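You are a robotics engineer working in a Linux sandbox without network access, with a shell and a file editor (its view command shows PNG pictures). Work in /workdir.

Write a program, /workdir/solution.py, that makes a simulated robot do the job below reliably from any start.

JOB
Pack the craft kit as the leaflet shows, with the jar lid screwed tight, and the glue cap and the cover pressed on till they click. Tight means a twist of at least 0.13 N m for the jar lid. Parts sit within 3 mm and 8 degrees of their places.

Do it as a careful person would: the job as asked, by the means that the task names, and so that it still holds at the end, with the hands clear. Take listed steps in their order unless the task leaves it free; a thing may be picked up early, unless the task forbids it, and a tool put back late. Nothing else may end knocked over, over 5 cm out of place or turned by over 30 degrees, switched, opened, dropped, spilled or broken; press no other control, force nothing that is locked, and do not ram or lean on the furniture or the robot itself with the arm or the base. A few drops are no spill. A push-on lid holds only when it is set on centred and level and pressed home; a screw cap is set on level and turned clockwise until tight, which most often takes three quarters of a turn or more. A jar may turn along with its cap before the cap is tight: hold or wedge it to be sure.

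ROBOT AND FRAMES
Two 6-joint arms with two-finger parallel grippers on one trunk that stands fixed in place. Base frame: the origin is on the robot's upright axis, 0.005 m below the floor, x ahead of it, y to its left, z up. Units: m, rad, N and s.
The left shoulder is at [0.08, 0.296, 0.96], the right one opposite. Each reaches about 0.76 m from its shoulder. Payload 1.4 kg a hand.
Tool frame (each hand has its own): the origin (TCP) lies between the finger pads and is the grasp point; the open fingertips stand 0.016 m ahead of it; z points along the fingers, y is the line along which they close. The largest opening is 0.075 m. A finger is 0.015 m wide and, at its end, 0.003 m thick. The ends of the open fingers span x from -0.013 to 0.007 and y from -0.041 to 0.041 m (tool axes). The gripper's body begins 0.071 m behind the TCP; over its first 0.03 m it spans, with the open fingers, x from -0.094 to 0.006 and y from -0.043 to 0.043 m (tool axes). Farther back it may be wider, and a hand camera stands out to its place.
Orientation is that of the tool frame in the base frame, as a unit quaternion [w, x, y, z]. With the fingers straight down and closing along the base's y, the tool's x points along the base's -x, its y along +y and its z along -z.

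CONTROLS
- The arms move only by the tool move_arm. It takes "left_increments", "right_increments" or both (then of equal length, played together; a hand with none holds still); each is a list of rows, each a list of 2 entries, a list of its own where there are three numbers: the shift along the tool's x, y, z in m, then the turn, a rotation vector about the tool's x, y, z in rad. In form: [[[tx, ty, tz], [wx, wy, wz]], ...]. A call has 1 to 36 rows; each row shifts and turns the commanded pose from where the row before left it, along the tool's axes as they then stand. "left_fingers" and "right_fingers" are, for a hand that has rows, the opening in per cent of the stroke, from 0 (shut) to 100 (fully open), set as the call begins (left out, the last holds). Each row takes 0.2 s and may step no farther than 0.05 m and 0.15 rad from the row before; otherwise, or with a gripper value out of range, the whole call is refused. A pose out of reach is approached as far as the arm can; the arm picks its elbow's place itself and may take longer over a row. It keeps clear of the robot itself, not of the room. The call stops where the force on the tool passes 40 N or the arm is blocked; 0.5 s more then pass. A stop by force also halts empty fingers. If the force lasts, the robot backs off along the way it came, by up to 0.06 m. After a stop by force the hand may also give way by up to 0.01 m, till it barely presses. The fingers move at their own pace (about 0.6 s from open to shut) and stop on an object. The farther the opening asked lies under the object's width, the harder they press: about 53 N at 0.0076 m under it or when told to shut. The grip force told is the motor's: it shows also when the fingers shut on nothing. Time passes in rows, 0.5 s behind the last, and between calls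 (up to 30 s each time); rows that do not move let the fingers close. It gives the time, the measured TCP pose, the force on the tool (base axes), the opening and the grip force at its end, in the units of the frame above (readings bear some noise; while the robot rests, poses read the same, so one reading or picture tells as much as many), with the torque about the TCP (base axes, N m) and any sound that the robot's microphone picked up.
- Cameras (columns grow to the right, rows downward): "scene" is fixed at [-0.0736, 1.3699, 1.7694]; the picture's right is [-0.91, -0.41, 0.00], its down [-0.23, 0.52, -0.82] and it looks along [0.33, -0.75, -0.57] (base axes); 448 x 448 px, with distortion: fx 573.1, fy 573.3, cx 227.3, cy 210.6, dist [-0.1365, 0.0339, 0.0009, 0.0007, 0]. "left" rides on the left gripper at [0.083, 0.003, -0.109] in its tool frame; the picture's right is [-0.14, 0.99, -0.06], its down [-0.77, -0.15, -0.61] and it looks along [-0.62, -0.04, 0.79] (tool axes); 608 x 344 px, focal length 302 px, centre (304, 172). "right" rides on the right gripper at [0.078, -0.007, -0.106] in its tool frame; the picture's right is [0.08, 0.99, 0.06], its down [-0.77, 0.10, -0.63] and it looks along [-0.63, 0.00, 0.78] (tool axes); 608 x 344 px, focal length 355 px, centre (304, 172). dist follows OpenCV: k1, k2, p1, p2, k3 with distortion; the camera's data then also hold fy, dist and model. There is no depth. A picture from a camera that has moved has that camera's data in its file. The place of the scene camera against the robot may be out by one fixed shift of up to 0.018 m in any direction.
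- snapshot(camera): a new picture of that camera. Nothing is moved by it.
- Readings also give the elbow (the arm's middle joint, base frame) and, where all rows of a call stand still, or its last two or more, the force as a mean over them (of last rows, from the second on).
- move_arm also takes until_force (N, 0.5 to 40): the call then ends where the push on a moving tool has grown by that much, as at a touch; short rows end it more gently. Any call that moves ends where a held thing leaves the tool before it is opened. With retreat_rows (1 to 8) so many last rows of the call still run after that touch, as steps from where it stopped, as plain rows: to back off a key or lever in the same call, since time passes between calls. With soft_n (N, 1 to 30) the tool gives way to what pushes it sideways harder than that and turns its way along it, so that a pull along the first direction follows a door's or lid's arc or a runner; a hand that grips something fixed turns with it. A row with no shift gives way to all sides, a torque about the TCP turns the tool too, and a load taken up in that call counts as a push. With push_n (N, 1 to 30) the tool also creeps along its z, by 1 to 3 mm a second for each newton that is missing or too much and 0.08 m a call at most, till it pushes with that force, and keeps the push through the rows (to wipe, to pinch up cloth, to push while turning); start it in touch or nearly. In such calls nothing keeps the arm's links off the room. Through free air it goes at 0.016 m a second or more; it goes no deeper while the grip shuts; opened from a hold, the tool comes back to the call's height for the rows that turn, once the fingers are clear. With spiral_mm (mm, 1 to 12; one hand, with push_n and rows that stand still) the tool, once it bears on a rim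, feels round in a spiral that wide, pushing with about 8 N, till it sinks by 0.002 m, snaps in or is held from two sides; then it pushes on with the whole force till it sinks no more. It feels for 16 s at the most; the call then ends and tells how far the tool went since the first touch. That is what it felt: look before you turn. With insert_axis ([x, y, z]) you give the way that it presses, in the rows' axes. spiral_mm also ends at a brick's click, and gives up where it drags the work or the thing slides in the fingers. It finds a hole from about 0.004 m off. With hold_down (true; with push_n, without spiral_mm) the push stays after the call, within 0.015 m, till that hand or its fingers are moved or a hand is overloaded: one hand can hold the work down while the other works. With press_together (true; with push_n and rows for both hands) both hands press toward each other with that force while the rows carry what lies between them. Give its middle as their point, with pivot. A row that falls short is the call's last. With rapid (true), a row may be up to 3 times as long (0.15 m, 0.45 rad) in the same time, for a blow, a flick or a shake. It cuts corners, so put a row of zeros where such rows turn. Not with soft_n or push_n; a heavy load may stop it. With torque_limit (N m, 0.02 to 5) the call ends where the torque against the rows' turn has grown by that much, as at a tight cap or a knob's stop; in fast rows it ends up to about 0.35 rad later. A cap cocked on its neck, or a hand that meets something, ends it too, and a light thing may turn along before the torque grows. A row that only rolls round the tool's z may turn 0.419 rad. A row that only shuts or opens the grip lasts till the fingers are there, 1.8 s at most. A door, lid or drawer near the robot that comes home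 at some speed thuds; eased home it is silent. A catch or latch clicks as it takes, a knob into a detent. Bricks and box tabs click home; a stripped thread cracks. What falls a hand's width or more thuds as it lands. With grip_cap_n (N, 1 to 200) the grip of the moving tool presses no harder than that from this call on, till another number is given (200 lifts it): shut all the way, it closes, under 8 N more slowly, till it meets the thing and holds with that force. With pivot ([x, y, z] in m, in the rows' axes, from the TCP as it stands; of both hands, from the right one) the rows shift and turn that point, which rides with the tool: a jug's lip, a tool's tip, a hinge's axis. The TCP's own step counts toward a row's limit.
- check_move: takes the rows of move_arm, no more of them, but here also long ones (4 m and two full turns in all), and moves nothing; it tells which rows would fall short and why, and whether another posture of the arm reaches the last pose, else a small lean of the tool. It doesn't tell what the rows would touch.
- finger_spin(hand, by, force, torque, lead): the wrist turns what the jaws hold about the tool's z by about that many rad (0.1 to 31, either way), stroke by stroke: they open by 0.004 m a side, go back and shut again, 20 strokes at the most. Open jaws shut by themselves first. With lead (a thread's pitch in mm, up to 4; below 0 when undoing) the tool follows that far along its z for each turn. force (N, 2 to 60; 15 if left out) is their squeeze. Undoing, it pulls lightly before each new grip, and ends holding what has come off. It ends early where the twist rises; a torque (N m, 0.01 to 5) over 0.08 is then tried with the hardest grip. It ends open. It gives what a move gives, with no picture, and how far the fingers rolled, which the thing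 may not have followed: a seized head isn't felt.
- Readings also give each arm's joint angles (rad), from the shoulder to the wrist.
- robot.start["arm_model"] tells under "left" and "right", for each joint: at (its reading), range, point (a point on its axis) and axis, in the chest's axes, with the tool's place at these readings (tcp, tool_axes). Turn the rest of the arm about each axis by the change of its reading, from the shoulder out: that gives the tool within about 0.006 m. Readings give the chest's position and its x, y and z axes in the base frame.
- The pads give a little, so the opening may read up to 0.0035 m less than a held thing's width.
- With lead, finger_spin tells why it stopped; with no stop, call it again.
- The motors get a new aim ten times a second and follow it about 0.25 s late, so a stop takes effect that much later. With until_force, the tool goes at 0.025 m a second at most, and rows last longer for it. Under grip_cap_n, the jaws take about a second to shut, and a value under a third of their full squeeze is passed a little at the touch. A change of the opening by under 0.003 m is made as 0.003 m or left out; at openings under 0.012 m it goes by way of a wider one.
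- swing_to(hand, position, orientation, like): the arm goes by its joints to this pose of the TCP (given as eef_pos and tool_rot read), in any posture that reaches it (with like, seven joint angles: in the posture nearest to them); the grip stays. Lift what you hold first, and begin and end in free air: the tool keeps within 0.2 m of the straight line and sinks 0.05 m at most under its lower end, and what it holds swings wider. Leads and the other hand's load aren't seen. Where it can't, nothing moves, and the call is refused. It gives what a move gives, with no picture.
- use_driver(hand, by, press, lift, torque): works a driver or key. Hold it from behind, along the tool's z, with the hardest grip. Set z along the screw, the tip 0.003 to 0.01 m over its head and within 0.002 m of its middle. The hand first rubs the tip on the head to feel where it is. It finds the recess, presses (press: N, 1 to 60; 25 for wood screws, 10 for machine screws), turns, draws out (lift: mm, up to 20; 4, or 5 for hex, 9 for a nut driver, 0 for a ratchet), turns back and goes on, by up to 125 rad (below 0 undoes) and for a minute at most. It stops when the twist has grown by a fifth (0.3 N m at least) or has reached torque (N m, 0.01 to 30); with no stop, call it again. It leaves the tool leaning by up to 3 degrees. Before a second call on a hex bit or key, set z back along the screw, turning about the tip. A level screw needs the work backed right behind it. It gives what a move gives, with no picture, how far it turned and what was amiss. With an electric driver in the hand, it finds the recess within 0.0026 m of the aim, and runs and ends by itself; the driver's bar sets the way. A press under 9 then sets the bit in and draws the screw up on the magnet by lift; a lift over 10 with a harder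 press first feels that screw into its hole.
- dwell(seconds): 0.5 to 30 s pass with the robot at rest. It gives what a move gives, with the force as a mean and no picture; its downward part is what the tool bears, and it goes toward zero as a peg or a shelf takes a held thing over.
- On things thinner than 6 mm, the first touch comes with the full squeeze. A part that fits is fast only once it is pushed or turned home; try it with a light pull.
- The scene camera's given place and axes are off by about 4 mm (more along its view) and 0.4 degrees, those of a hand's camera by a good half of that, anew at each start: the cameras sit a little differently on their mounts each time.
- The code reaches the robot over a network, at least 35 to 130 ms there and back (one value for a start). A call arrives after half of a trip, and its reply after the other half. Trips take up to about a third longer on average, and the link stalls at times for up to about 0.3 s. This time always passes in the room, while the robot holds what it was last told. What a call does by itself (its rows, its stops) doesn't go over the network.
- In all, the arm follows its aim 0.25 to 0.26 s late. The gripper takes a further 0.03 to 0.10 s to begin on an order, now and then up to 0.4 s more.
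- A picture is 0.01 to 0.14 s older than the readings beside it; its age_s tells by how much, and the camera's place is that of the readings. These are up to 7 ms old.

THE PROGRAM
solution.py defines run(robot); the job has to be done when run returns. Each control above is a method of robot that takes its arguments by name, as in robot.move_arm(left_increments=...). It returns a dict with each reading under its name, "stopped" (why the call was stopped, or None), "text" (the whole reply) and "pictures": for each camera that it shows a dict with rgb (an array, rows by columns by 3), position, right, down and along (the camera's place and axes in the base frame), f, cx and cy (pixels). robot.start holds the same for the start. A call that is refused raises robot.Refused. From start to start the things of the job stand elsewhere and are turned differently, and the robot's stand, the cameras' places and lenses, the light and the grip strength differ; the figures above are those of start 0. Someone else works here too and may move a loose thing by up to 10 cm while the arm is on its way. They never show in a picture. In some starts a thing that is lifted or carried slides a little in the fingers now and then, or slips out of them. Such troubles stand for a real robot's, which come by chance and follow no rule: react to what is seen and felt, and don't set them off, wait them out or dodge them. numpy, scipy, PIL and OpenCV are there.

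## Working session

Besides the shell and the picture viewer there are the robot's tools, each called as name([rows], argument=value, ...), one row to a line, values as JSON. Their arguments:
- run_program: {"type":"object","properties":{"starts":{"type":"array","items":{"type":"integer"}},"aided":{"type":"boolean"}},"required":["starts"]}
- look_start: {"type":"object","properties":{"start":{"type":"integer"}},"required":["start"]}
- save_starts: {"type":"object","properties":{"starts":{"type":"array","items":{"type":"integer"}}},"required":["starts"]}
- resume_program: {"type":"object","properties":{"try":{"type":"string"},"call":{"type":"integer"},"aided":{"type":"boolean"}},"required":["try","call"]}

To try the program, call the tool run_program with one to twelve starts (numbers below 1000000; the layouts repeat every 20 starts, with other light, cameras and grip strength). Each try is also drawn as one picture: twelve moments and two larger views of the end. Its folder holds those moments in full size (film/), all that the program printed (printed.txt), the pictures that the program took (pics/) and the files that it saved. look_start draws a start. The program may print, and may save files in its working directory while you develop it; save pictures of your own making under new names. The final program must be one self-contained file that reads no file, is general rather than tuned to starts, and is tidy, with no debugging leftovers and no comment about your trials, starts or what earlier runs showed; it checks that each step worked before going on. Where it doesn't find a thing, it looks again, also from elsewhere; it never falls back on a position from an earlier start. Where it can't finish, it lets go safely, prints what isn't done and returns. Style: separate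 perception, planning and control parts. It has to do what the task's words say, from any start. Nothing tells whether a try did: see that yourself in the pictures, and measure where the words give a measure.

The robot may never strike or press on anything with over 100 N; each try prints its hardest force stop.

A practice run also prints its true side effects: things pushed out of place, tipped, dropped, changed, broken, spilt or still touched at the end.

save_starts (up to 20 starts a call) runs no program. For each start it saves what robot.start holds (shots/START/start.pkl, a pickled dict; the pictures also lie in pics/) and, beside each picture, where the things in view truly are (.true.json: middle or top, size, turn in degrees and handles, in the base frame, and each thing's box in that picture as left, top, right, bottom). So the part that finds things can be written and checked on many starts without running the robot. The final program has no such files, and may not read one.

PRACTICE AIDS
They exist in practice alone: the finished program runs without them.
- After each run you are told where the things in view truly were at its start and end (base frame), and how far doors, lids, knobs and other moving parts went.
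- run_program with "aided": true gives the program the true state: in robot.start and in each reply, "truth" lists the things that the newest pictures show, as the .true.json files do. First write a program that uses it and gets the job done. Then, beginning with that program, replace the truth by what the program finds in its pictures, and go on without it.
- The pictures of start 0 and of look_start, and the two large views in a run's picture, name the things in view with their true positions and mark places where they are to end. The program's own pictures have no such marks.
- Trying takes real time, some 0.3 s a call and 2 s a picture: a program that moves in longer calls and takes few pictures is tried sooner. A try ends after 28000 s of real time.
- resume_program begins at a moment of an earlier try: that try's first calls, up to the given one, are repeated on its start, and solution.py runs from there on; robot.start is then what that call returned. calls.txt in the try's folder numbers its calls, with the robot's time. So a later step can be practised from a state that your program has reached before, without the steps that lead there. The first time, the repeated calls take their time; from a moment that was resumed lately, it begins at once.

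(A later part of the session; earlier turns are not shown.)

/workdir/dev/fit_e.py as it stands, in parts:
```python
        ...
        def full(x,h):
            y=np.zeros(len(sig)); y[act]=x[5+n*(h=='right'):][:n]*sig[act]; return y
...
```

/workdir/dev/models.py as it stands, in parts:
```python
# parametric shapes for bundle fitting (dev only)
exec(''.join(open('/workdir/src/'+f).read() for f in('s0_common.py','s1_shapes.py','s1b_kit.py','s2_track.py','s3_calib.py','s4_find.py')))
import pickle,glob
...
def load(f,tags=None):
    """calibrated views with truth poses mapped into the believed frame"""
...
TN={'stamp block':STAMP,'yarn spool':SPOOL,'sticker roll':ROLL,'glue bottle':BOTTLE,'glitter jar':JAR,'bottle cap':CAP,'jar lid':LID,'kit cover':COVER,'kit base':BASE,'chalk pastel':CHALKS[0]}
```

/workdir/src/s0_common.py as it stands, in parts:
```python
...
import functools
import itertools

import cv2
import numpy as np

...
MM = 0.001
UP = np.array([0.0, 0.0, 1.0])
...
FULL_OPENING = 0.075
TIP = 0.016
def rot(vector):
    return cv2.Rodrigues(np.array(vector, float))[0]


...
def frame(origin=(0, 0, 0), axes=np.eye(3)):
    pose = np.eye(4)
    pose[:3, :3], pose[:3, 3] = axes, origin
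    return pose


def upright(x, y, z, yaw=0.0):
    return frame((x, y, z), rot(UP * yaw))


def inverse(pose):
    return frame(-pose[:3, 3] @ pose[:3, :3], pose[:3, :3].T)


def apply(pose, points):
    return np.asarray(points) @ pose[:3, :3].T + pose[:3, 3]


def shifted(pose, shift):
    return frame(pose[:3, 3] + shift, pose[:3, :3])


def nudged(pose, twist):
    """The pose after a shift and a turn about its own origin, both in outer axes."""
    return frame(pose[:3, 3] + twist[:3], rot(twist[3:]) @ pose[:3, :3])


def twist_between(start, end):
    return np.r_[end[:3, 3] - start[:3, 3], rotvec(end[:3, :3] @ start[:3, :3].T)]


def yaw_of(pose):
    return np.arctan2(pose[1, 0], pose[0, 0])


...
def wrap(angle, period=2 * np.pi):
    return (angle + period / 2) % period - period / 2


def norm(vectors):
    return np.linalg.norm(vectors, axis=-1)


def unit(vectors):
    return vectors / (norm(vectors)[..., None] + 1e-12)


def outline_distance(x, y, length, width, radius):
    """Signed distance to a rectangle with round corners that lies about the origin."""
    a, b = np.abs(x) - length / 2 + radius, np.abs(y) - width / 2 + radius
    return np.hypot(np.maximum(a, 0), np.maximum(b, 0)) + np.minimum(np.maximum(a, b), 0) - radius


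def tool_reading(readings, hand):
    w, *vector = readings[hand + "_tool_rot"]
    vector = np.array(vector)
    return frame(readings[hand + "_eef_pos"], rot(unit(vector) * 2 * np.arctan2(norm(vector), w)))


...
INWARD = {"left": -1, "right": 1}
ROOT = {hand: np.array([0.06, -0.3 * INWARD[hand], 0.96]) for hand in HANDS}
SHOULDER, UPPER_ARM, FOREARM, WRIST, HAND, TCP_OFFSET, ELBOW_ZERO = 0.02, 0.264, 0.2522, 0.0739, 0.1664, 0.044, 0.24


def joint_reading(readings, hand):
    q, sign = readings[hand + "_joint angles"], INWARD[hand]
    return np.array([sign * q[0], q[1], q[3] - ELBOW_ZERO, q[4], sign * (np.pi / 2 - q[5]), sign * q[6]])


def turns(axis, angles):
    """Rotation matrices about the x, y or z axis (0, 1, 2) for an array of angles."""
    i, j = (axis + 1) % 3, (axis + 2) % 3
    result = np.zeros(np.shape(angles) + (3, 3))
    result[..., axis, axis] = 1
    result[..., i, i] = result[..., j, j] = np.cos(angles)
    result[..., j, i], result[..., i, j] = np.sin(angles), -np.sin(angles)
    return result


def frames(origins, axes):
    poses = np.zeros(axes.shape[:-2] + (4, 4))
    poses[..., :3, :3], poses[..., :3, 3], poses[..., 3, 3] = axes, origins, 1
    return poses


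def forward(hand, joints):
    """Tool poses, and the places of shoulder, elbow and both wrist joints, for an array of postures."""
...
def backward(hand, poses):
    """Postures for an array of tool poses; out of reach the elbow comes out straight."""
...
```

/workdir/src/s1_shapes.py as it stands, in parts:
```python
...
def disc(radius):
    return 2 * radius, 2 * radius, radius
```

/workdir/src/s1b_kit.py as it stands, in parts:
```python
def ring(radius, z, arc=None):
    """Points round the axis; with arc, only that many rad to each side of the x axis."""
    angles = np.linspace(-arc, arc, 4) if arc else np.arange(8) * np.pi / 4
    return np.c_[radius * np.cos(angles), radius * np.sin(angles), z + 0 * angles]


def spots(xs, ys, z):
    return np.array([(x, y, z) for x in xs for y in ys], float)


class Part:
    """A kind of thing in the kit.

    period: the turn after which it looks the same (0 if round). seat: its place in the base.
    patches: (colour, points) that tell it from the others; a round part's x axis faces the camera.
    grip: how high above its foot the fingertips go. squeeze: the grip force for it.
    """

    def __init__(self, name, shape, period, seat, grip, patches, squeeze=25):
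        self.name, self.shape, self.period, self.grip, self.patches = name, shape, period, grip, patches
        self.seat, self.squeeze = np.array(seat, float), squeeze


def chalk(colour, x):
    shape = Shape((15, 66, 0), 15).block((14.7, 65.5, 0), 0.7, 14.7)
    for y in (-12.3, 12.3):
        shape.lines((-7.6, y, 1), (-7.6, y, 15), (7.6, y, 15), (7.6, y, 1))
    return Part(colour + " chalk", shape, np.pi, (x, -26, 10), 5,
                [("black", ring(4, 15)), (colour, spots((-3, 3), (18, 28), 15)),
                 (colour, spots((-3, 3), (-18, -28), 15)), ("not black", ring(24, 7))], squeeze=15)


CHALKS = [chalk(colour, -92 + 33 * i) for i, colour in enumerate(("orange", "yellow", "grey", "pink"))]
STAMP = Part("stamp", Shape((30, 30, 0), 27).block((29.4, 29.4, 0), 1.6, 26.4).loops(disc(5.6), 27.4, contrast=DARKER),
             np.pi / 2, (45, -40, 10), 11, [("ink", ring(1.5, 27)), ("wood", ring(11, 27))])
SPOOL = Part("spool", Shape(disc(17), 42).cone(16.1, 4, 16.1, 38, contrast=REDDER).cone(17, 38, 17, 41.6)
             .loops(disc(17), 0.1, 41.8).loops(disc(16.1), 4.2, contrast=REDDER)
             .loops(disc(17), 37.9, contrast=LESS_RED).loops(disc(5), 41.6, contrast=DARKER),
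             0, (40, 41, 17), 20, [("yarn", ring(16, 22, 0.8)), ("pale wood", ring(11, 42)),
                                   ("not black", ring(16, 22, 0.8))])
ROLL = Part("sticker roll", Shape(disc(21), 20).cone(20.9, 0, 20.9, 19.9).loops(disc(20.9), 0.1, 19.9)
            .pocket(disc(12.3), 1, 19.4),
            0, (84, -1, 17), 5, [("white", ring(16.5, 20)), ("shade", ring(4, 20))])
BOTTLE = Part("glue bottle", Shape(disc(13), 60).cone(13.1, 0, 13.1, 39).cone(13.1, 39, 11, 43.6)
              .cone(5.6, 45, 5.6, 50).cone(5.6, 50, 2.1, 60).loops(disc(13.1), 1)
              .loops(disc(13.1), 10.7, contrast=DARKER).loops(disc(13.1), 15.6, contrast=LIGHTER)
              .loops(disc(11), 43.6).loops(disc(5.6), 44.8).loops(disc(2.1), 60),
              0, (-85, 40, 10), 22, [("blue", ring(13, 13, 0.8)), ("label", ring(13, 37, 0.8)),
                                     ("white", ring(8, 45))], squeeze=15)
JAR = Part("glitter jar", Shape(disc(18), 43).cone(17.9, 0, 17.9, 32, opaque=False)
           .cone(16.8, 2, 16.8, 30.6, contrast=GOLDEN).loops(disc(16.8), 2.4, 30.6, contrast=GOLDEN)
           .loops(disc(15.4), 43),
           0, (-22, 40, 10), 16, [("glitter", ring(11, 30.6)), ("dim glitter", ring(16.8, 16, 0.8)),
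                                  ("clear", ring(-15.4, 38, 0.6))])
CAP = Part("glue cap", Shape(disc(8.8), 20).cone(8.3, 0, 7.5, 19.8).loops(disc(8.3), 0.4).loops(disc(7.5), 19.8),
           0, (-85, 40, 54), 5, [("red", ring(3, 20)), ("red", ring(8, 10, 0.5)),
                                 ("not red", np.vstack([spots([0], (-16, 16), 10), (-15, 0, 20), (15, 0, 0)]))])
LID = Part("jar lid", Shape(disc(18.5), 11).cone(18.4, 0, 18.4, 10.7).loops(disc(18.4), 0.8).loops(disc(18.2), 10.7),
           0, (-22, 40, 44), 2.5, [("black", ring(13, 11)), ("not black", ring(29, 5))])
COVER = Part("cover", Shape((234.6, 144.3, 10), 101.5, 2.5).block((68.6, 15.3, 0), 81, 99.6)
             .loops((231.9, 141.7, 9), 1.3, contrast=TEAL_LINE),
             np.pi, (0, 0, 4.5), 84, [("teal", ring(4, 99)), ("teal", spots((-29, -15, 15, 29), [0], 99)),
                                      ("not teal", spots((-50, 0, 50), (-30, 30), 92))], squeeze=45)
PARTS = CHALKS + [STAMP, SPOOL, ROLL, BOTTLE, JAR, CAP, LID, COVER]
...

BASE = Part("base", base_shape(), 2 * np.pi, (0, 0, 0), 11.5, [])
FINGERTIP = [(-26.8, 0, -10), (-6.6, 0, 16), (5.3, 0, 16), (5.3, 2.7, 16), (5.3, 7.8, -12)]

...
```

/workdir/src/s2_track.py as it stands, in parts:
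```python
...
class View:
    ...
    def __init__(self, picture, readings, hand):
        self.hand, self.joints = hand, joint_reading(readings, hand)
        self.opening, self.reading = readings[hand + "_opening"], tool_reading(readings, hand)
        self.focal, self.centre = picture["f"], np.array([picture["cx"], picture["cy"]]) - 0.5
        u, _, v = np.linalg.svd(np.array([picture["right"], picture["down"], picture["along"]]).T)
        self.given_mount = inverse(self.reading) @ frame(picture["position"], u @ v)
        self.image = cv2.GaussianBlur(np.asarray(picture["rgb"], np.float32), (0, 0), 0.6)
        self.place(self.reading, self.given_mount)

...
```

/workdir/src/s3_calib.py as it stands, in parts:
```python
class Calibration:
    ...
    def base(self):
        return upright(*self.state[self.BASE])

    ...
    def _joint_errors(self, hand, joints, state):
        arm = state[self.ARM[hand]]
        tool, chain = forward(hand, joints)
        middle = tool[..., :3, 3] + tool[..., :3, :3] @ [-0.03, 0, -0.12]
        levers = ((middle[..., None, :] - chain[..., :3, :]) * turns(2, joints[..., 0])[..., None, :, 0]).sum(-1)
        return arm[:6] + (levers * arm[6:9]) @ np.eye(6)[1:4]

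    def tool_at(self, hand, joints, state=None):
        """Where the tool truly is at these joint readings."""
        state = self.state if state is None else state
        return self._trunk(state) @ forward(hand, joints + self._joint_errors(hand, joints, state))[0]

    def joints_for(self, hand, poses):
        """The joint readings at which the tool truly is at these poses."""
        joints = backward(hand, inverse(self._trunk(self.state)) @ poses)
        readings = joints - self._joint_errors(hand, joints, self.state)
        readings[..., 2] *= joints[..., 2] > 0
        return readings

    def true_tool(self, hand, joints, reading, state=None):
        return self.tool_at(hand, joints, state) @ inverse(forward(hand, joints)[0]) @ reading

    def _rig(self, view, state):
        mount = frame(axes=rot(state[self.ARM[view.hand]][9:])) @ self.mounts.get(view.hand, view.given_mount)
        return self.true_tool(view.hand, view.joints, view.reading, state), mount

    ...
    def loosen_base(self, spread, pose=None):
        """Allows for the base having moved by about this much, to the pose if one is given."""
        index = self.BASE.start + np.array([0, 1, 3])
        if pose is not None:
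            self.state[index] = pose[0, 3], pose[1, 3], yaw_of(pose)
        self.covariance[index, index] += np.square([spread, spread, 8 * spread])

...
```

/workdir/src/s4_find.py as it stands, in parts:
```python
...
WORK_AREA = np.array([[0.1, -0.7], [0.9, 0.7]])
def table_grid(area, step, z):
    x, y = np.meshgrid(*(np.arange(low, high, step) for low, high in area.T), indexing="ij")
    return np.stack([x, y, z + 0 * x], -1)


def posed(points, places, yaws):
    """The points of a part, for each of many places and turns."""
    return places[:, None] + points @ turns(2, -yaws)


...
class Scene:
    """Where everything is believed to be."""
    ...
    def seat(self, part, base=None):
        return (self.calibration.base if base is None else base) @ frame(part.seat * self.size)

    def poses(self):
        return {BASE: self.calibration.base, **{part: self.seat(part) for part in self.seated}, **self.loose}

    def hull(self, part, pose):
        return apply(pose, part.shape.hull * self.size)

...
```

View /workdir/v/a.png

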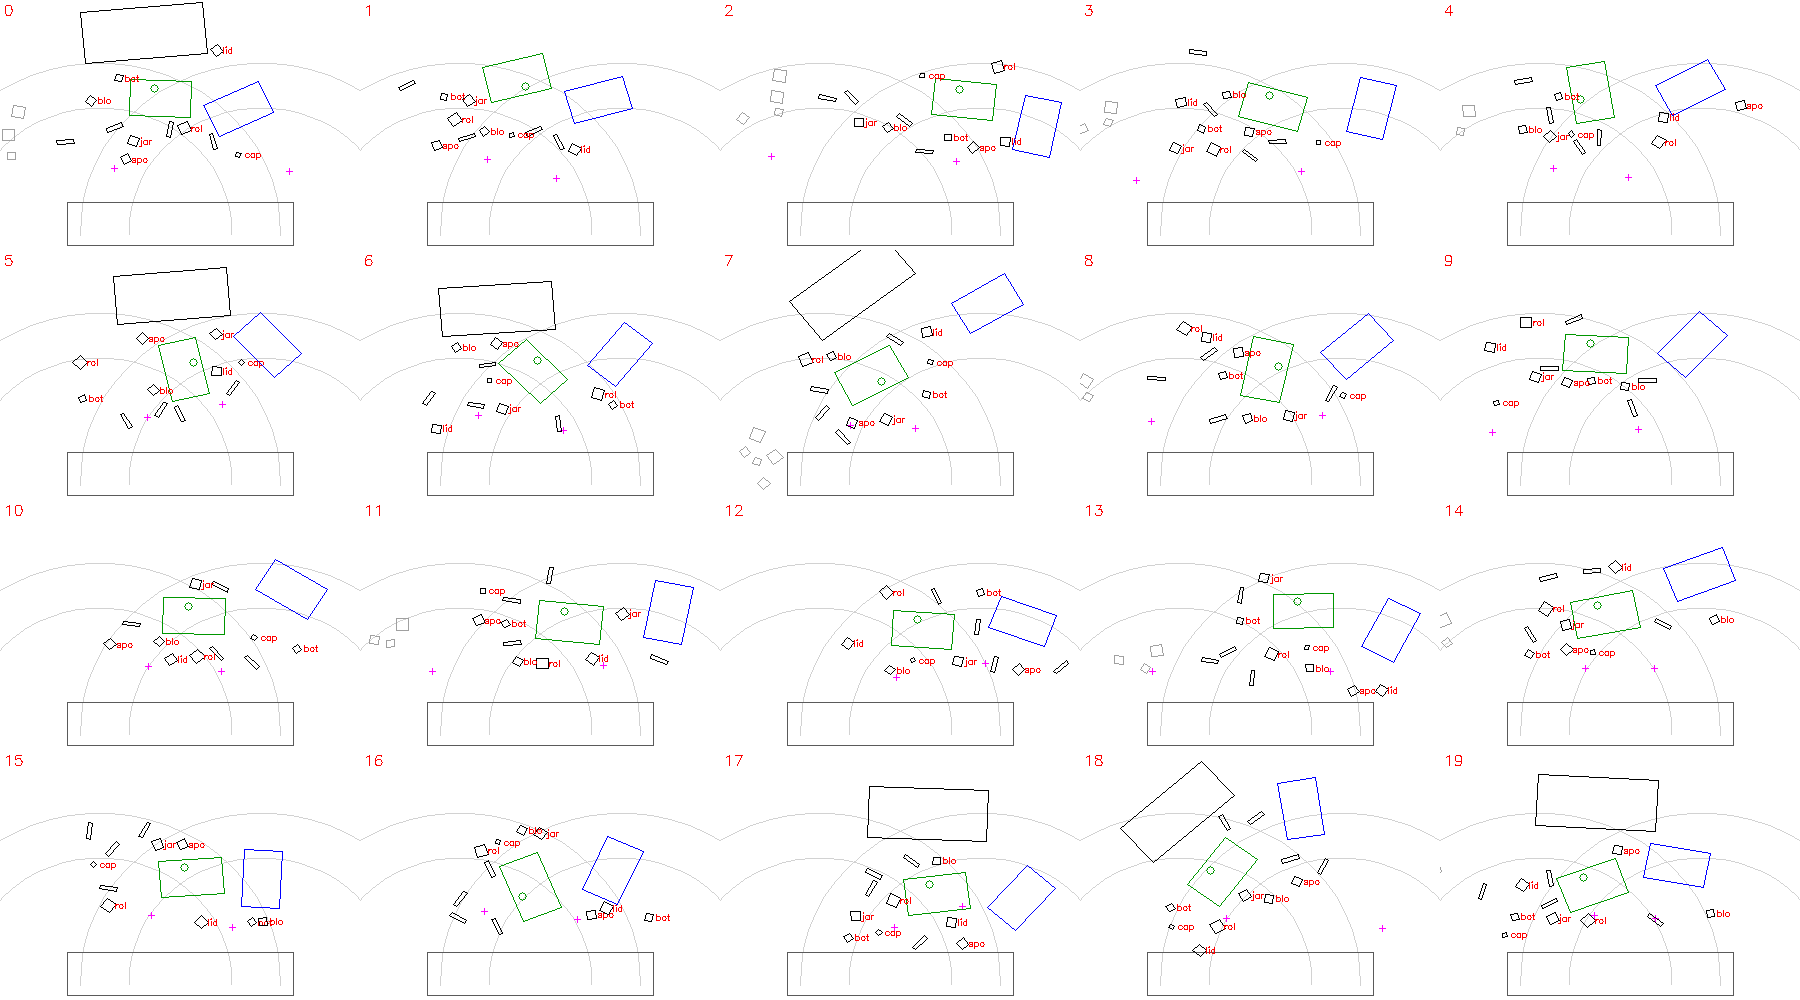

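```bash
cd /workdir/src
python - <<'E'
s=open('s0_common.py').read()
a=s.index("def joint_reading"); b=s.index("def turns(")
s=s[:a]+s[b:]
s=s.replace("0.044, 0.24\n","0.044, 0.24\nJOINT_LIMITS = np.array([[-1.6, -1.2, 0.12, -1.52, -1.45, -2.03], [1.6, 2.0, 2.7, 1.52, 1.45, 2.03]])\n")
open('s0_common.py','w').write(s)
s=open('s2_track.py').read()
s=s.replace("""        self.hand, self.joints = hand, joint_reading(readings, hand)
        self.opening, self.reading = readings[hand + "_opening"], tool_reading(readings, hand)
""","""        reading = tool_reading(readings, hand)
        self.hand, self.joints, self.opening = hand, backward(hand, reading), readings[hand + "_opening"]
""").replace("self.reading","reading")
open('s2_track.py','w').write(s)
s=open('s3_calib.py').read()
a=s.index("    def true_tool"); b=s.index("    def _rig")
s=s[:a]+s[b:]
s=s.replace("self.true_tool(view.hand, view.joints, view.reading, state)","self.tool_at(view.hand, view.joints, state)")
s=s.replace("""        readings = joints - self._joint_errors(hand, joints, self.state)
""","""        readings = joints - self._joint_errors(hand, joints - self.state[self.ARM[hand]][:6], self.state)
""")
open('s3_calib.py','w').write(s)
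s=open('s1b_kit.py').read()
a=s.index("class Part"); b=s.index("def chalk")
s=s[:a]+'''class Hold(NamedTuple):
    """A place to grip: the fingertips' height, the width, the direction across it (None: any), a handicap."""

    height: float
    width: float
    across: float | None = 0.0
    at: tuple = (0, 0)
    handicap: float = 0.0
    room: float = 16


class Part:
    """A kind of thing in the kit.

    period: the turn after which it looks the same (0 if round). seat: its place in the base.
    patches: (colour, points) that tell it from the others; a round part's x axis faces the camera.
    squeeze: the grip force for it.
    """

    def __init__(self, name, shape, period, seat, holds, patches, squeeze=25):
        self.name, self.shape, self.period, self.holds, self.patches = name, shape, period, holds, patches
        self.seat, self.squeeze = np.array(seat, float), squeeze


'''+s[b:]
for a,b in [("(x, -26, 10), 5,","(x, -26, 10), [Hold(6, 15), Hold(6, 66, np.pi / 2, handicap=0.6)],"),("(45, -40, 10), 11,","(45, -40, 10), [Hold(10, 30)],"),("(40, 41, 17), 20,","(40, 41, 17), [Hold(20, 34)],"),("(84, -1, 17), 5,","(84, -1, 17), [Hold(5, 42)],"),("(-85, 40, 10), 22,","(-85, 40, 10), [Hold(20, 26)],"),("(-22, 40, 10), 16,","(-22, 40, 10), [Hold(16, 36)],"),("(-85, 40, 54), 5,","(-85, 40, 54), [Hold(5, 17)],"),("(-22, 40, 44), 2.5,","(-22, 40, 44), [Hold(2.5, 37)],"),("(0, 0, 4.5), 84,","(0, 0, 4.5), [Hold(85, 16, np.pi / 2), Hold(85, 70, handicap=0.7)],\n            "),
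 ("(0, 0, 0), 11.5, [])","(0, 0, 0),\n            [Hold(20, 22.6, None, (84, -1))] + [Hold(11.5, 16.4, 0, (x, -26), 0.2, 13) for x in (-9.5, -75.5)], [], 45)")]:
    assert a in s; s=s.replace(a,b)
open('s1b_kit.py','w').write(s)
s=open('s0_common.py').read().replace("import itertools\n","import itertools\nfrom typing import NamedTuple\n"); open('s0_common.py','w').write(s)
E
cat > s5_plan.py <<'E'
# ======================================================================================
# Planning
# ======================================================================================

DOWN = np.diag([-1.0, 1.0, -1.0])
PAD = np.array([-0.003, 0, 0.009])
TIP_CORNERS = np.array([[0.0053, 0, TIP], [-0.0066, 0, TIP]])
LEANS = np.array([-0.45, -0.3, -0.15, 0, 0.12, 0.24, 0.36, 0.48, 0.6, 0.7, 0.78, 0.86])
SHELF = (upright(0.05, 0, 0), (0.26, 0.86, 0), 0.875)

# Balls (x, y, z, radius; mm, tool frame) that enclose a finger, measured from its pad, and the rest of the hand.
FINGER_BALLS = np.array([(2, 1, 13, 3), (-4, 1, 13, 3), (1, 2, 3, 5), (-12, 2, 3, 5), (0, 4, -10, 6), (-22, 4, -10, 6),
                         (-2, 7, -25, 9), (-17, 7, -25, 9), (-32, 7, -25, 9), (-5, 11, -45, 14), (-26, 11, -45, 14),
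                         (-48, 11, -45, 14)]) * MM
HAND_BALLS = np.array([(x, y, -74, 17) for x in (-6, -32, -58, -82) for y in (-44, -15, 15, 44)] +
                      [(-44, 0, -110, 42), (-44, 0, -166, 45), (15, 0, -112, 14), (45, 0, -110, 14)]) * MM
CAMERA_RADIUS = 0.022


def tool_axes(heading, lean=0.0, roll=0.0):
    """Fingers down, the camera behind them as seen along the heading, the fingertips leant forward."""
    return turns(2, heading) @ turns(1, -lean) @ DOWN @ turns(2, roll)


def posture(hand, inward, reach, height, lean, roll):
    """Joints from the arm's turn toward the middle, the wrist's reach and the tool's height, lean and roll."""
    axes = tool_axes(inward * INWARD[hand], lean, roll * INWARD[hand])
    place = ROOT[hand] + turns(2, inward * INWARD[hand]) @ [reach, 0, 0] + axes @ [TCP_OFFSET, 0, HAND + WRIST]
    return np.clip(backward(hand, frame((*place[:2], height), axes)), *JOINT_LIMITS)


def parked(hand):
    return posture(hand, 0.15, 0.17, 1.04, 0.25, 0)


def hull_planes(points):
    """Rows (nx, ny, d) such that the largest n.p + d is about the distance outside the points' convex hull."""
    return ConvexHull(np.asarray(points)[:, :2]).equations


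def beyond(planes, points):
    return (points[..., :2] @ planes[:, :2].T + planes[:, 2]).max(-1)


def carried(poses, points):
    """The points in each of an array of poses."""
    return points @ np.swapaxes(poses[..., :3, :3], -1, -2) + poses[..., None, :3, 3]


def moved(poses, shifts):
    return frames(poses[..., :3, 3] + shifts, poses[..., :3, :3])


class Move(NamedTuple):
    """Takes a part from start to goal. grasp is the tool's pose in the part; with no hold a fingertip drags it."""

    cost: float
    part: Part
    hand: str
    hold: Hold | None
    grasp: np.ndarray
    start: np.ndarray
    goal: np.ndarray
    final: bool = False


class Space:
    """Tells how much room an arm has, and finds ways through it."""

    def __init__(self, scene):
        self.scene = scene
        self.footprints = np.zeros((0, 3))
        self.table_planes = self.open_planes = None

    def learn(self):
        """The table surely reaches as far as things have been seen on it, and no wall stands between them."""
        rims = [apply(pose, part.shape.rim * self.scene.size) for part, pose in self.scene.poses().items()]
        self.footprints = np.vstack([self.footprints, *rims])
        self.table_planes = hull_planes(self.footprints)
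        self.open_planes = hull_planes(np.vstack([self.footprints, spots((-0.2, 0.17), (-0.42, 0.42), 0)]))

    def obstacles(self, poses):
        """Upright prisms (pose, outline, height) for the things at these poses."""
        size, prisms = self.scene.size, [SHELF]
        for part, pose in poses.items():
            pieces = [((0, 0), part.shape.outline, {BASE: 17, COVER: 81}.get(part, part.shape.height))]
            if part is BASE:
                pieces += [(SPOOL.seat[:2], disc(4), 41), (ROLL.seat[:2], disc(11.3), 29)]
            if part is COVER:
                pieces += [((0, 0), (70, 16, 0), 101.5)]
            prisms += [(pose @ frame(np.r_[at, 0] * size), np.multiply(outline, size), height * size)
                       for at, outline, height in pieces]
        return prisms

    def balls(self, hand, joints, opening, load=np.zeros((0, 3))):
        """Centres and radii of balls round the fingers, the hand, what it holds, and the arm."""
        calibration = self.scene.calibration
        finger = FINGER_BALLS + [0, opening / 2, 0, 0]
        camera = np.r_[calibration.mounts.get(hand, frame((0.08, 0, -0.107)))[:3, 3], CAMERA_RADIUS]
        own = np.vstack([finger, finger * [1, -1, 1, 1], HAND_BALLS, camera, np.c_[load, np.zeros(len(load))]])
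        _, elbow, pitch, wrist = np.moveaxis(forward(hand, joints)[1], -2, 0)
        ahead = np.cross(unit(wrist - pitch), turns(2, joints[..., 0])[..., 1])
        arm = np.stack([wrist + 0.068 * ahead] + [pitch + t * (elbow - pitch) for t in (0, 0.25, 0.5, 0.75, 1)], -2)
        centres = np.concatenate([carried(calibration.tool_at(hand, joints), own[:, :3]), arm], -2)
        return centres, np.r_[own[:, 3], 0.04, [0.048] * 5]

    @staticmethod
    def clearance(centres, radii, prisms):
        gaps = np.full(centres.shape[:-1], 1.0)
        for pose, outline, height in prisms:
            near = centres[..., 2] - radii < pose[2, 3] + height + 0.03
            x, y, z = apply(inverse(pose), centres[near]).T
            side, top = outline_distance(x, y, *outline), z - height
            gaps[near] = np.minimum(gaps[near], np.where((side > 0) & (top > 0), np.hypot(side, top),
                                                         np.maximum(side, top)))
        return (gaps - radii).min(-1)

    def arm_clearance(self, hand, centres, radii):
        """Room to the other arm, which waits parked."""
        other = HANDS[hand == "left"]
        there, sizes = self.balls(other, parked(other), 0.03)
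        there, sizes, big = there[sizes > 0.02], sizes[sizes > 0.02] + 0.035, radii > 0.02
        return (norm(centres[..., big, None, :] - there) - radii[big, None] - sizes).min((-1, -2))

    def trespass(self, centres, radii):
        """A cost for reaching past the things, where a wall or the leaflet (which leans back) may stand."""
        if self.open_planes is None:
            return np.zeros(centres.shape[:-2])
        past = beyond(self.open_planes, centres) + radii - 0.015
        low = past - 0.5 * (centres[..., 2] - self.scene.calibration.table)
        return 15 * np.maximum(past.max(-1), 0) + 80 * np.maximum(low.max(-1), 0)

    def raised(self, hand, joints, height):
        tool = self.scene.calibration.tool_at(hand, joints)
        if tool[2, 3] >= height:
            return joints
        low = np.maximum(JOINT_LIMITS[0], [-9, -9, min(joints[2], 0.4), -9, -9, -9])
        wanted = self.scene.calibration.joints_for(hand, shifted(tool, UP * (height - tool[2, 3])))
        bend = max(low[2] - wanted[2], 0)
        return np.clip(wanted + bend * np.array([0, -0.5, 1, -0.5, 0, 0]), low, JOINT_LIMITS[1])

    def route(self, hand, start, end, opening, load=np.zeros((0, 3))):
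        """Postures from start to end along the lowest way that keeps clear, and how short of room that is."""
        prisms, table, ways = self.obstacles(self.scene.poses()), self.scene.calibration.table, []
        for height, fold in itertools.product(np.arange(0.08, 0.31, 0.03), (0, 0.25, 0.5)):
            a, b = (self.raised(hand, joints, table + height) for joints in (start, end))
            middle = self.raised(hand, (a + b) / 2 + fold * np.array([0, -1, 1, 0, 0, 0]), table + height)
            path = np.vstack([np.linspace(p, q, 10) for p, q in itertools.pairwise([start, a, middle, b, end])])
            centres, radii = self.balls(hand, path, opening, load)
            room = np.min([self.clearance(centres, radii, prisms), self.arm_clearance(hand, centres, radii),
                           (centres[..., 2] - radii).min(-1) - table], 0)
            gone = np.r_[0, np.cumsum(norm(np.diff(centres[:, 0], axis=0)))]
            need = np.minimum(np.minimum(room[0] + 0.15 * gone, room[-1] + 0.15 * (gone[-1] - gone)) - 0.003, 0.025)
            short = max((need - room).max(), 0)
            ways.append((300 * short + gone[-1] + height + self.trespass(centres, radii).max(), short, path))
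        _, short, path = min(ways, key=lambda way: way[0])
        return path, short


class Planner:
    """Chooses which hand takes a part, how, and by way of which resting place."""

    def __init__(self, scene, space):
        self.scene, self.space = scene, space
        self.failures = []

    def opening(self, hold):
        return min((hold.width + hold.room) * self.scene.size, FULL_OPENING)

    def standoff(self, part, hold, tools):
        """The shift from a grasp to where the fingers are over the part and the camera sees it."""
        way = unit(0.4 * UP - tools[..., :3, 2])
        top = 30 if part is BASE else part.shape.height
        return way / way[..., 2:] * ((top - hold.height) * self.scene.size + 0.015)

    def grasps(self, part, hold):
        headings = np.arange(0, 2 * np.pi, np.pi / 8) if hold.across is None else [hold.across - np.pi / 2]
        headings, leans = (a.ravel() for a in np.meshgrid(headings, LEANS))
        axes = tool_axes(headings, leans)
        places = np.r_[hold.at, 0] * self.scene.size - axes @ PAD
        places[:, 2] = hold.height * self.scene.size - (axes[:, 2] @ TIP_CORNERS.T).min(1)
        return frames(places, axes), leans

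    def effort(self, hand, tools, shifts, opening, part, pose, others):
        """What it costs to stand at each tool pose on the part, and at its shifts; infinite where that can't be."""
        space = self.space
        joints = self.scene.calibration.joints_for(hand, np.stack([tools] + [moved(tools, s) for s in shifts], -3))
        slack = np.minimum(joints - JOINT_LIMITS[0] - [0, 0, 0.15, 0, 0, 0], JOINT_LIMITS[1] - joints).min(-2)
        able, cost = (slack > 0.03).all(-1), np.full(tools.shape[:-2], np.inf)
        if able.any():
            joints, slack = joints[able], slack[able]
            centres, radii = space.balls(hand, joints, opening)
            body, sizes = centres[..., 2 * len(FINGER_BALLS):, :], radii[2 * len(FINGER_BALLS):]
            room = np.min([space.clearance(centres, radii, space.obstacles(others)),
                           space.clearance(body, sizes, space.obstacles({part: pose})),
                           space.arm_clearance(hand, centres, radii),
                           (body[..., 2] - sizes).min(-1) - self.scene.calibration.table], (0, 2))
            strain = np.maximum(0.2 - slack, 0).sum(1) + np.square(joints[:, 0, 4:]) @ [0.8, 0.05]
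            tight = np.where(room > 0, 60 * np.maximum(0.008 - room, 0), np.inf)
            cost[able] = strain + tight + space.trespass(centres, radii).max(1)
        for failed_hand, tool in self.failures:
            alike = (norm((tools - tool)[..., :3, 3]) < 0.03) & (norm((tools - tool)[..., :3, 0]) < 0.45)
            cost += 0.6 * alike * (failed_hand == hand)
        return cost

    def options(self, hand, part, hold, pose, others, final=False):
        """For each grasp: its least cost over the part's like-looking turns, and the pose so turned."""
        grasps, leans = self.grasps(part, hold)
        variants = pose @ frames(0, turns(2, np.arange(0, 6.28, part.period or np.pi / 12)))
        tools = variants[None] @ grasps[:, None]
        shifts = [self.standoff(part, hold, tools), UP * (0.09 if part is COVER and final else 0.035)]
        if part is COVER and final:
            shifts[1] = UP * 0.075
        cost = self.effort(hand, tools, shifts, self.opening(hold) - 0.008 * final, part, pose, others)
        most = {LID: 0, CAP: 0.25}.get(part, 0.5) if final else np.inf
        lean_cost = np.where(np.abs(leans) > most, np.inf, (1.5 if final else 0.3) * leans**2 - np.minimum(leans, 0))
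        return cost.min(1) + lean_cost + hold.handicap * (1 if final else 0.25), variants[cost.argmin(1)]

    def _others(self, part, final=False):
        under = (BASE, {CAP: BOTTLE, LID: JAR}.get(part)) if final else ()
        return {other: pose for other, pose in self.scene.poses().items() if other is not part and other not in under}

    def table_of(self, part, pose, final=False, others=None):
        others = self._others(part, final) if others is None else others
        return {(hand, hold): self.options(hand, part, hold, pose, others, final)
                for hand in HANDS for hold in part.holds if norm((pose[:3, 3] - ROOT[hand])[:2]) < 0.8}

    def link(self, part, picks, puts, final=False):
        """The cheapest move that two tables of options have in common, if any."""
        best = None
        for hand, hold in (key for key in picks if key in puts):
            cost = picks[hand, hold][0] + puts[hand, hold][0]
            k = cost.argmin()
            if cost[k] < (best.cost if best else np.inf):
                best = Move(cost[k], part, hand, hold, self.grasps(part, hold)[0][k], picks[hand, hold][1][k],
                            puts[hand, hold][1][k], final)
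        return best

    def resting_places(self, part, base, keep_clear):
        """Free poses on the table, the handiest first, each with a cost."""
        scene, start = self.scene, self.scene.loose[part]
        places = table_grid(WORK_AREA, 0.025, scene.calibration.table).reshape(-1, 3)
        places = places[(beyond(self.space.table_planes, places) < 0) & (places[:, 0] > 0.27)]
        steps = yaw_of(start) + np.arange(0, part.period - 0.01 if part.period else 0.1, np.pi / 6)
        places, yaws = np.repeat(places, len(steps), 0), np.tile(steps, len(places))
        rims = posed(np.vstack([part.shape.rim, part.shape.rim / 2]) * scene.size, places, yaws)
        room = self.space.clearance(rims, 0.0, self.space.obstacles(self._others(part)))
        if keep_clear is not None:
            room = np.minimum(room, beyond(keep_clear, rims).min(1) - 0.005)
        reach = {hand: norm((places - ROOT[hand])[:, :2]) for hand in HANDS}
        cost = 1.2 * norm(places - start[:3, 3]) + 12 * np.maximum(0.045 - room, 0)
        cost += 0.1 * np.abs(wrap(yaws - yaw_of(start), part.period or 1))
        for end, weight in ((start, 1.5), (scene.seat(part, base), 5)):
            cost += weight * np.min([np.maximum(np.maximum(reach[hand], norm((end[:3, 3] - ROOT[hand])[:2])), 0.43) +
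                                     np.maximum(0.3 - reach[hand], 0) + 0.3 * np.maximum(reach[hand] - 0.43, 0) - 0.43
                                     for hand in HANDS], 0)
        cost[(room < 0.018) | (beyond(self.space.table_planes, rims).max(1) > 0.005)] = np.inf
        while cost.min(initial=np.inf) < np.inf:
            k = cost.argmin()
            yield cost[k], upright(*places[k], yaws[k])
            cost[(norm(places - places[k]) < 0.04) & (yaws == yaws[k])] = np.inf

    def relay(self, part, picks, puts, base=None, keep_clear=None):
        """The cheapest move to a resting place from which the part can go on to its seat."""
        moves = []
        for tried, (cost, pose) in enumerate(itertools.islice(self.resting_places(part, base, keep_clear), 80)):
            rest = self.table_of(part, pose)
            first, second = self.link(part, picks, rest), self.link(part, rest, puts)
            if first and (second or keep_clear is not None or norm((pose - first.start)[:3, 3]) > 0.06):
                moves.append(first._replace(cost=0.8 + first.cost + (second.cost if second else 5) + 0.5 * cost))
            if tried > 10 and min((move.cost for move in moves), default=9) < 2 + tried / 20:
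                break
        return min(moves, key=lambda move: move.cost, default=None)

    def drag(self, part, others=None):
        """The cheapest way to draw a part nearer with the closed fingertips on top of it."""
        scene, moves = self.scene, []
        start, others = scene.poses()[part], self._others(part) if others is None else others
        tops = {COVER: spots((-85, 0, 85), (-45, 0, 45), 81)[[1, 3, 5, 7]], BASE: spots([35], [0], 17)}
        for hand, top in itertools.product(HANDS, tops.get(part, [UP * part.shape.height])):
            touch = apply(start, top * scene.size)
            away = unit((touch - ROOT[hand]) * [1, 1, 0])
            swing, lean, roll = (a.ravel() for a in np.meshgrid([-0.3, -0.15, 0, 0.15, 0.3], np.arange(0, 1.15, 0.08),
                                                                [-1.9, -1.5, -0.8, 0, 0.8, 1.5, 1.9]))
            axes = tool_axes(np.arctan2(away[1], away[0]) + swing, lean, roll)
            corner = TIP_CORNERS[(axes[:, 2] @ TIP_CORNERS.T).argmin(1)]
            tools = frames(touch - np.einsum("nij,nj->ni", axes, corner), axes)
            for angle, length in itertools.product((0, -0.4, 0.4, -0.8, 0.8), (0.08, 0.05, 0.03)):
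                pull = -length * rot(UP * angle) @ away
                rims = apply(start, part.shape.rim * scene.size) + np.linspace(0.3, 1, 5)[:, None, None] * pull
                if (self.space.clearance(rims, 0.0, self.space.obstacles(others)).min() < 0.012 or
                        beyond(self.space.table_planes, rims).max() > 0.02):
                    continue
                cost = self.effort(hand, tools, [UP * 0.025, pull], 0, part, start, others)
                cost += lean + 0.1 * np.abs(roll) + abs(angle) - 10 * length
                if cost.min() < np.inf:
                    moves.append(Move(5 + cost.min(), part, hand, None, inverse(start) @ tools[cost.argmin()], start,
                                      shifted(start, pull)))
        return min(moves, key=lambda move: move.cost, default=None)

    def toward_seat(self, part):
        """The next move that gets the part to its seat, or nearer to that."""
        picks = self.table_of(part, self.scene.loose[part])
        puts = self.table_of(part, self.scene.seat(part), True)
        moves = [self.link(part, picks, puts, True)]
        if not moves[0] or moves[0].cost > 1.2:
            moves.append(self.link(part, picks, picks) and self.relay(part, picks, puts))
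        if all(not move or move.cost > 5 for move in moves):
            moves.append(self.drag(part) if self._far(self.scene.loose[part]) and part not in (BOTTLE, JAR) else None)
        return min(filter(None, moves), key=lambda move: move.cost, default=None) or self.make_room(part)

    @staticmethod
    def _far(pose):
        return min(norm((pose[:3, 3] - ROOT[hand])[:2]) for hand in HANDS) > 0.5

    def out_of_the_way(self, part, keep_clear, base=None):
        puts = self.table_of(part, self.scene.seat(part, base), True, {})
        return self.relay(part, self.table_of(part, self.scene.loose[part]), puts, base, keep_clear)

    def make_room(self, part):
        """Moves a neighbour away that keeps the hands from the part."""
        pose = self.scene.poses()[part]
        for other in sorted(self.scene.loose, key=lambda other: norm((self.scene.loose[other] - pose)[:3, 3])):
            rest = {p: at for p, at in self._others(part).items() if p is not other}
            picks = self.table_of(part, pose, others=rest)
            wish = other is not part and (self.link(part, picks, picks) or self.drag(part, rest))
            if wish:
                palm = apply(wish.start @ wish.grasp, np.vstack([HAND_BALLS[:, :3], (0.08, 0, -0.107)]))
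                move = self.out_of_the_way(other, hull_planes(np.vstack([palm, pose[:3, 3] + ring(0.04, 0)])))
                if move:
                    return move
        return None

    def workable(self, base):
        """Whether a hand could seat every part that is still to go in, with the base at this pose."""
        return all(any(np.isfinite(cost).any() for cost, _ in
                       self.table_of(part, self.scene.seat(part, base), True, {}).values())
                   for part in PARTS[::-1] if part not in self.scene.seated)

    def swept(self, goal):
        return hull_planes(np.vstack([self.scene.hull(BASE, pose) for pose in (self.scene.calibration.base, goal)]))

    def in_the_way(self, planes):
        return [part for part, pose in self.scene.loose.items()
                if beyond(planes, self.scene.hull(part, pose)).min() < 0.011]

    def base_goal(self):
        """The pose for the base that brings its seats within easy reach for the least shifting of things."""
        scene, start, ranked = self.scene, self.scene.calibration.base, []
        parts = [part for part in PARTS if part not in scene.seated]
        roots = np.array([ROOT[hand][:2] for hand in HANDS])[:, None]
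        fetch = norm(np.array([scene.loose.get(part, start)[:2, 3] for part in parts]) - roots)
        for dx, dy, turn in itertools.product(np.arange(-0.3, 0.05, 0.02), np.arange(-0.24, 0.25, 0.02),
                                              (0, -0.22, 0.22, -0.45, 0.45)):
            goal = nudged(start, np.r_[dx, dy, 0, UP * turn])
            rim = apply(goal, BASE.shape.rim * scene.size)
            reach = norm(apply(goal, np.array([part.seat for part in parts]) * scene.size)[:, :2] - roots)
            if rim[:, 0].min() < 0.25 or (LID in parts and reach[:, parts.index(LID)].min() > 0.44):
                continue
            leans = np.maximum(np.stack([np.maximum(reach, fetch), reach]) - 0.45, 0).min(1) / 0.22
            cost = np.minimum(np.where(leans[0] < 0.48, 2 * leans[0]**2, 9), 1 + 2 * leans[1]**2).sum()
            cost += 100 * max(beyond(self.space.table_planes, rim).max() - 0.015, 0)
            cost += sum(3 if part is COVER else 1 for part in self.in_the_way(self.swept(goal)))
            ranked.append((cost + 4 * np.hypot(dx, dy) + abs(turn), goal))
        ranked.sort(key=lambda entry: entry[0])
        return next((goal for _, goal in ranked[:80] if self.workable(shifted(goal, (0.01, 0, 0)))), None)

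    def toward_base_goal(self, goal):
        """The next move that gets the base to its goal: things in its way go first."""
        planes, start = self.swept(goal), self.scene.calibration.base
        blockers = self.in_the_way(planes)
        for part in sorted(blockers, key=lambda part: -part.shape.outline[1]):
            move = self.out_of_the_way(part, planes, goal)
            if move:
                return move
        if blockers:
            return None
        if self.scene.seated:
            return self.drag(BASE)
        picks = self.table_of(BASE, start)
        for share in (1, 0.5):
            move = self.link(BASE, picks, self.table_of(BASE, nudged(start, share * twist_between(start, goal))))
            if move:
                return move
        return self.drag(BASE) or self.make_room(BASE)


E
sed -i 's/^import numpy as np/import numpy as np\nfrom scipy.spatial import ConvexHull/' s0_common.py
cd ../dev; sed -i "s/^exec(.*/import glob\nfor f_ in sorted(glob.glob('\/workdir\/src\/s*.py')): exec(compile(open(f_).read(),f_,'exec'))/" models.py; cat > t_plan.py <<'E'
from models import *
import sys,time
L=pickle.load(open('/workdir/dev/layouts.pkl','rb'))
def setup(k,seed=0):
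    D=L[k]; sc=Scene(); C=sc.calibration; b=D['kit base']; z=b['foot_top_z'][0]; rng=np.random.default_rng(seed*20+k)
    if seed: C.state[:30]+=rng.normal(size=30)*np.sqrt(np.diag(C.covariance))[:30]*np.r_[([.8]*6+[.1]*6)*2,[.5]*6]
    C.state[C.BASE]=*b['centre'][:2],z,np.radians(b['yaw']); C.state[C.SCALE]=b['size'][0]/.24; o=rng.permutation(4)
    for n,t in D.items():
        p=CHALKS[o[int(n[5])]] if n.startswith('chalk') else TN.get(n)
        if p and p is not BASE: sc.loose[p]=upright(*t['centre'][:2],z,np.radians(t.get('yaw') or 0))
    sp=Space(sc); sp.learn(); return sc,sp,Planner(sc,sp)
def sim(k,seed):
    sc,sp,pl=setup(k,seed); C=sc.calibration; t0=time.time(); out=[]; Q={h:parked(h) for h in HANDS}
    def do(m):
        a,b=m.start@m.grasp,m.goal@m.grasp; sh=0
        if m.hold:
            _,sh=sp.route(m.hand,Q[m.hand],C.joints_for(m.hand,moved(a,pl.standoff(m.part,m.hold,a))),pl.opening(m.hold))
            if m.part is not BASE:
                sc.loose.pop(m.part); up=UP*(0.075 if m.part is COVER and m.final else .035)
                sh=max(sh,sp.route(m.hand,C.joints_for(m.hand,moved(a,UP*.035)),C.joints_for(m.hand,moved(b,up)),m.hold.width*sc.size,sc.hull(m.part,inverse(m.grasp)))[1])
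        for h in HANDS: Q[h]=parked(h)
        Q[m.hand]=C.joints_for(m.hand,moved(b,UP*.04))
        out.append(f"{''.join(w[:2] for w in m.part.name.split())}{'!' if m.final else '>' if m.hold else '~'}{m.hand[0]}{np.arccos(min(1,-m.grasp[2,2]))*57:.0f}{'e' if m.hold and m.hold.width>60 else ''}"+(f":{m.cost:.0f}" if m.cost>2.5 else '')+(f"[{sh*1000:.0f}]" if sh>.004 else ''))
        if m.part is BASE: C.loosen_base(0,m.goal)
        elif m.final: sc.seated.append(m.part)
        else: sc.loose[m.part]=m.goal
    g=pl.base_goal()
    if g is None: print(k,'no goal'); return
    out.append(str(np.round(twist_between(C.base,g)[[0,1,5]],2)))
    for i in range(12):
        if norm(twist_between(C.base,g))<.01: break
        m=pl.toward_base_goal(g)
        if not m: out.append('FAIL base'); break
        do(m)
    for p in PARTS:
        for i in range(6):
            m=pl.toward_seat(p)
            if m: do(m)
            if not m or m.final: break
        if p not in sc.seated: out.append('FAIL '+p.name)
    print(k,f'{time.time()-t0:.0f}s',len(out)-1,' '.join(out),flush=True)
if __name__=='__main__':
    for k in eval(sys.argv[1]): sim(k%20,k//20)
E
export OMP_NUM_THREADS=1; (python t_plan.py 'range(0,20,2)' & python t_plan.py 'range(1,20,2)'; wait) 2>&1 | sort -n
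```

```text
0 6s 21 [-0.18 -0.02  0.22] grch>l7 stro>l14 glja>l0 ba>r34 orch!l9 yech!l14 grch!l0 pich!l0 st!l21 sp!l7 stro!l7 glbo>l44 glbo!l0 glja!l0 glca>r7 glca!l14 co>r0 jali~r55:6 jali>r49 jali!l0 co!r21
1 4s 17 [-0.22 -0.   -0.22] orch>l7 st>l0 glca>l0 ba>l34 orch!l14 yech!l7 grch!l0 pich>l40e pich!l7 st!l0 sp!l0 stro!l0 glbo!l14 glja!l14 glca!l0 jali!r0 co!r27e
2 5s 20 [-0.14  0.04  0.22] grch>r0 sp>r0 glbo>r0 ba>r14 orch!l21 yech!r14 grch!r0 pich>l27 pich!r0 st!r14 sp!r0 stro>r44 stro!r0 glbo!r0 glja>l0 glja!r0 glca>r44 glca!r0 jali!r0 co!r7
3 5s 20 [-0.16  0.12  0.22] yech>l0 orch>l7 stro>r27 sp>l0 ba>r7 orch!l0 yech!l0 grch~l55:6 grch>l40e grch!l0 pich!l7 st!l27 sp!l0 stro!r14 glbo!l0 glja!l0 glca>r0 glca!l7 jali!l0 co!r14
4 7s 19 [-0.12 -0.02  0.45] yech>l0 ba>l21 orch!l7 yech!l7 grch!l7 pich!l27e st!l14 sp>r34 sp!l7 stro!l21 glbo!l21 glja!l0 glca!l7 jali>r0 jali!l0 co~r18:5 co>r7:7 co>l49 co!l14
5 4s 17 [-0.1   0.1  -0.45] pich>l0 grch>l0 st>l7 ba>l7 orch!l0 yech!r27 grch!l0 pich!l0 st!l0 sp!l27 stro!l21 glbo!l0 glja>r34 glja!r7 glca!r14 jali!r0 co!r27
6 3s 14 [-0.12 -0.06  0.  ] grch>l7 ba>r0 orch!l0 yech!l0 grch!l0 pich!l0 st!l27 sp!l27 stro!r0 glbo!r7 glja!l7 glca!l14 jali!l0 co!r14
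7 5s 18 [-0.04 -0.    0.  ] ba>l0 orch!l7 yech!l26 grch>l40e grch!l0 pich!l0 st!l21 sp!l0 stro!l21 glbo!r7 glja!l0 glca!r14 jali>r34 jali!l0 co~r50:6 co~r41:6 co>r40e:4 co!r27e
8 4s 16 [-0.1   0.02  0.  ] st>l0 ba>l0 orch!l21 yech!l14 grch!r7 pich!l0 st!l0 sp!l21 stro>l44 stro!l0 glbo!l21 glja!r0 glca!r7 jali>l27 jali!r0 co!r21
9 5s 20 [-0.16 -0.02  0.  ] grch>l0 sp>l0 st>r0 glbo>l0 ba>r27 orch!l0 yech>l49e yech!l0 grch!l0 pich!r0 st!r0 sp!l0 stro>l44 stro!l0 glbo!l0 glja!l0 glca!l0 jali>l34 jali!l0 co!r27
10 5s 18 [-0.1  -0.08  0.45] grch>r0 stro>r7 ba>r7 orch>r34 orch!r7 yech!l0 grch!r0 pich!r0 st!r14 sp>r44 sp!r14 stro!r0 glbo!r0 glja>r40 glja!r0 glca!r0 jali!r0 co!r27e
11 5s 18 [-0.08 -0.04  0.  ] jali>r14 ba>r0 orch!l7 yech~r46:5 yech>r34 yech!r0 grch!r7 pich!l21e st!r0 sp>l0 sp!r0 stro!r0 glbo!l21 glja!r0 glca>l34 glca!r0 jali!r0 co!r14
12 3s 15 [-0.08  0.02 -0.22] glca>l0 ba>r0 orch!r7 yech!r0 grch!r21 pich!r21 st!l0 sp!r0 stro>r44 stro!r14 glbo!r27 glja!r0 glca!l7 jali!l0 co!r0
13 4s 16 [-0.14  0.06  0.22] stro>r0 glca>r0 ba>r14 orch!r9 yech!l27 grch!l0 pich!l14 st!r0 sp!r9 stro!r0 glbo!l7 glja>r49 glja!r0 glca!r0 jali!r0 co!r7
14 11s 26 [-0.08  0.08  0.  ] glja>l21 sp>l14 glca>l0 ba>r21 orch>l44e:3 orch!l7 yech!l14 grch>l34e grch!l7 pich!r21 st!r14 sp!l14 stro!l0 glbo!l0 glja!l21 glca!l0 jali~l55:5 jali>l40 jali!l0 co~r32:5 co~r18:5 co~r18:5 co>r0:7 co>r0:7 co>r0:7 FAIL cover
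15 3s 15 [-0.08  0.08  0.  ] ba>r0 orch!l0 yech!l27 grch>l40 grch!l0 pich!l14 st!r0 sp>r34 sp!r7 stro!l0 glbo!r21 glja!l27 glca!l0 jali!l0 co!r14
16 4s 17 [-0.04 -0.04  0.  ] ba>l14 orch!l7 yech!l0e grch!l0 pich!l14 st>l40 st!l7 sp!r7 stro!l14 glbo!r0 glja>l44 glja!l0 glca>l40 glca!l0 jali>l40 jali!r0 co!r7
17 3s 13 [ 0. -0.  0.] orch>r26:3 orch!r0 yech!r27 grch!l14 pich!r21 st!r27 sp!r17 stro!r0 glbo!l9 glja!r14 glca!r0 jali!r0 co!r7
18 9s 23 [-0.08 -0.06  0.  ] glja>l0 ba>l21 orch~l41:5 orch!l27 yech~l55:5 yech>l40 yech!l7 grch!r7 pich!r7 st!l0 sp!r21 stro!l7 glbo!l0 glja!l0 glca!l0 FAIL jar lid co~r36:5 co~r23:5 co~l55:5 co>r34:7 co~r14:5 co>r40e:4 FAIL cover
19 3s 13 [-0.02 -0.    0.  ] ba>l7 orch!l0 yech!l14 grch!l21 pich!l0 st!r0 sp!l27 stro!l0 glbo!l0 glja!l7 glca!l0 jali!l0 co!r27e
```

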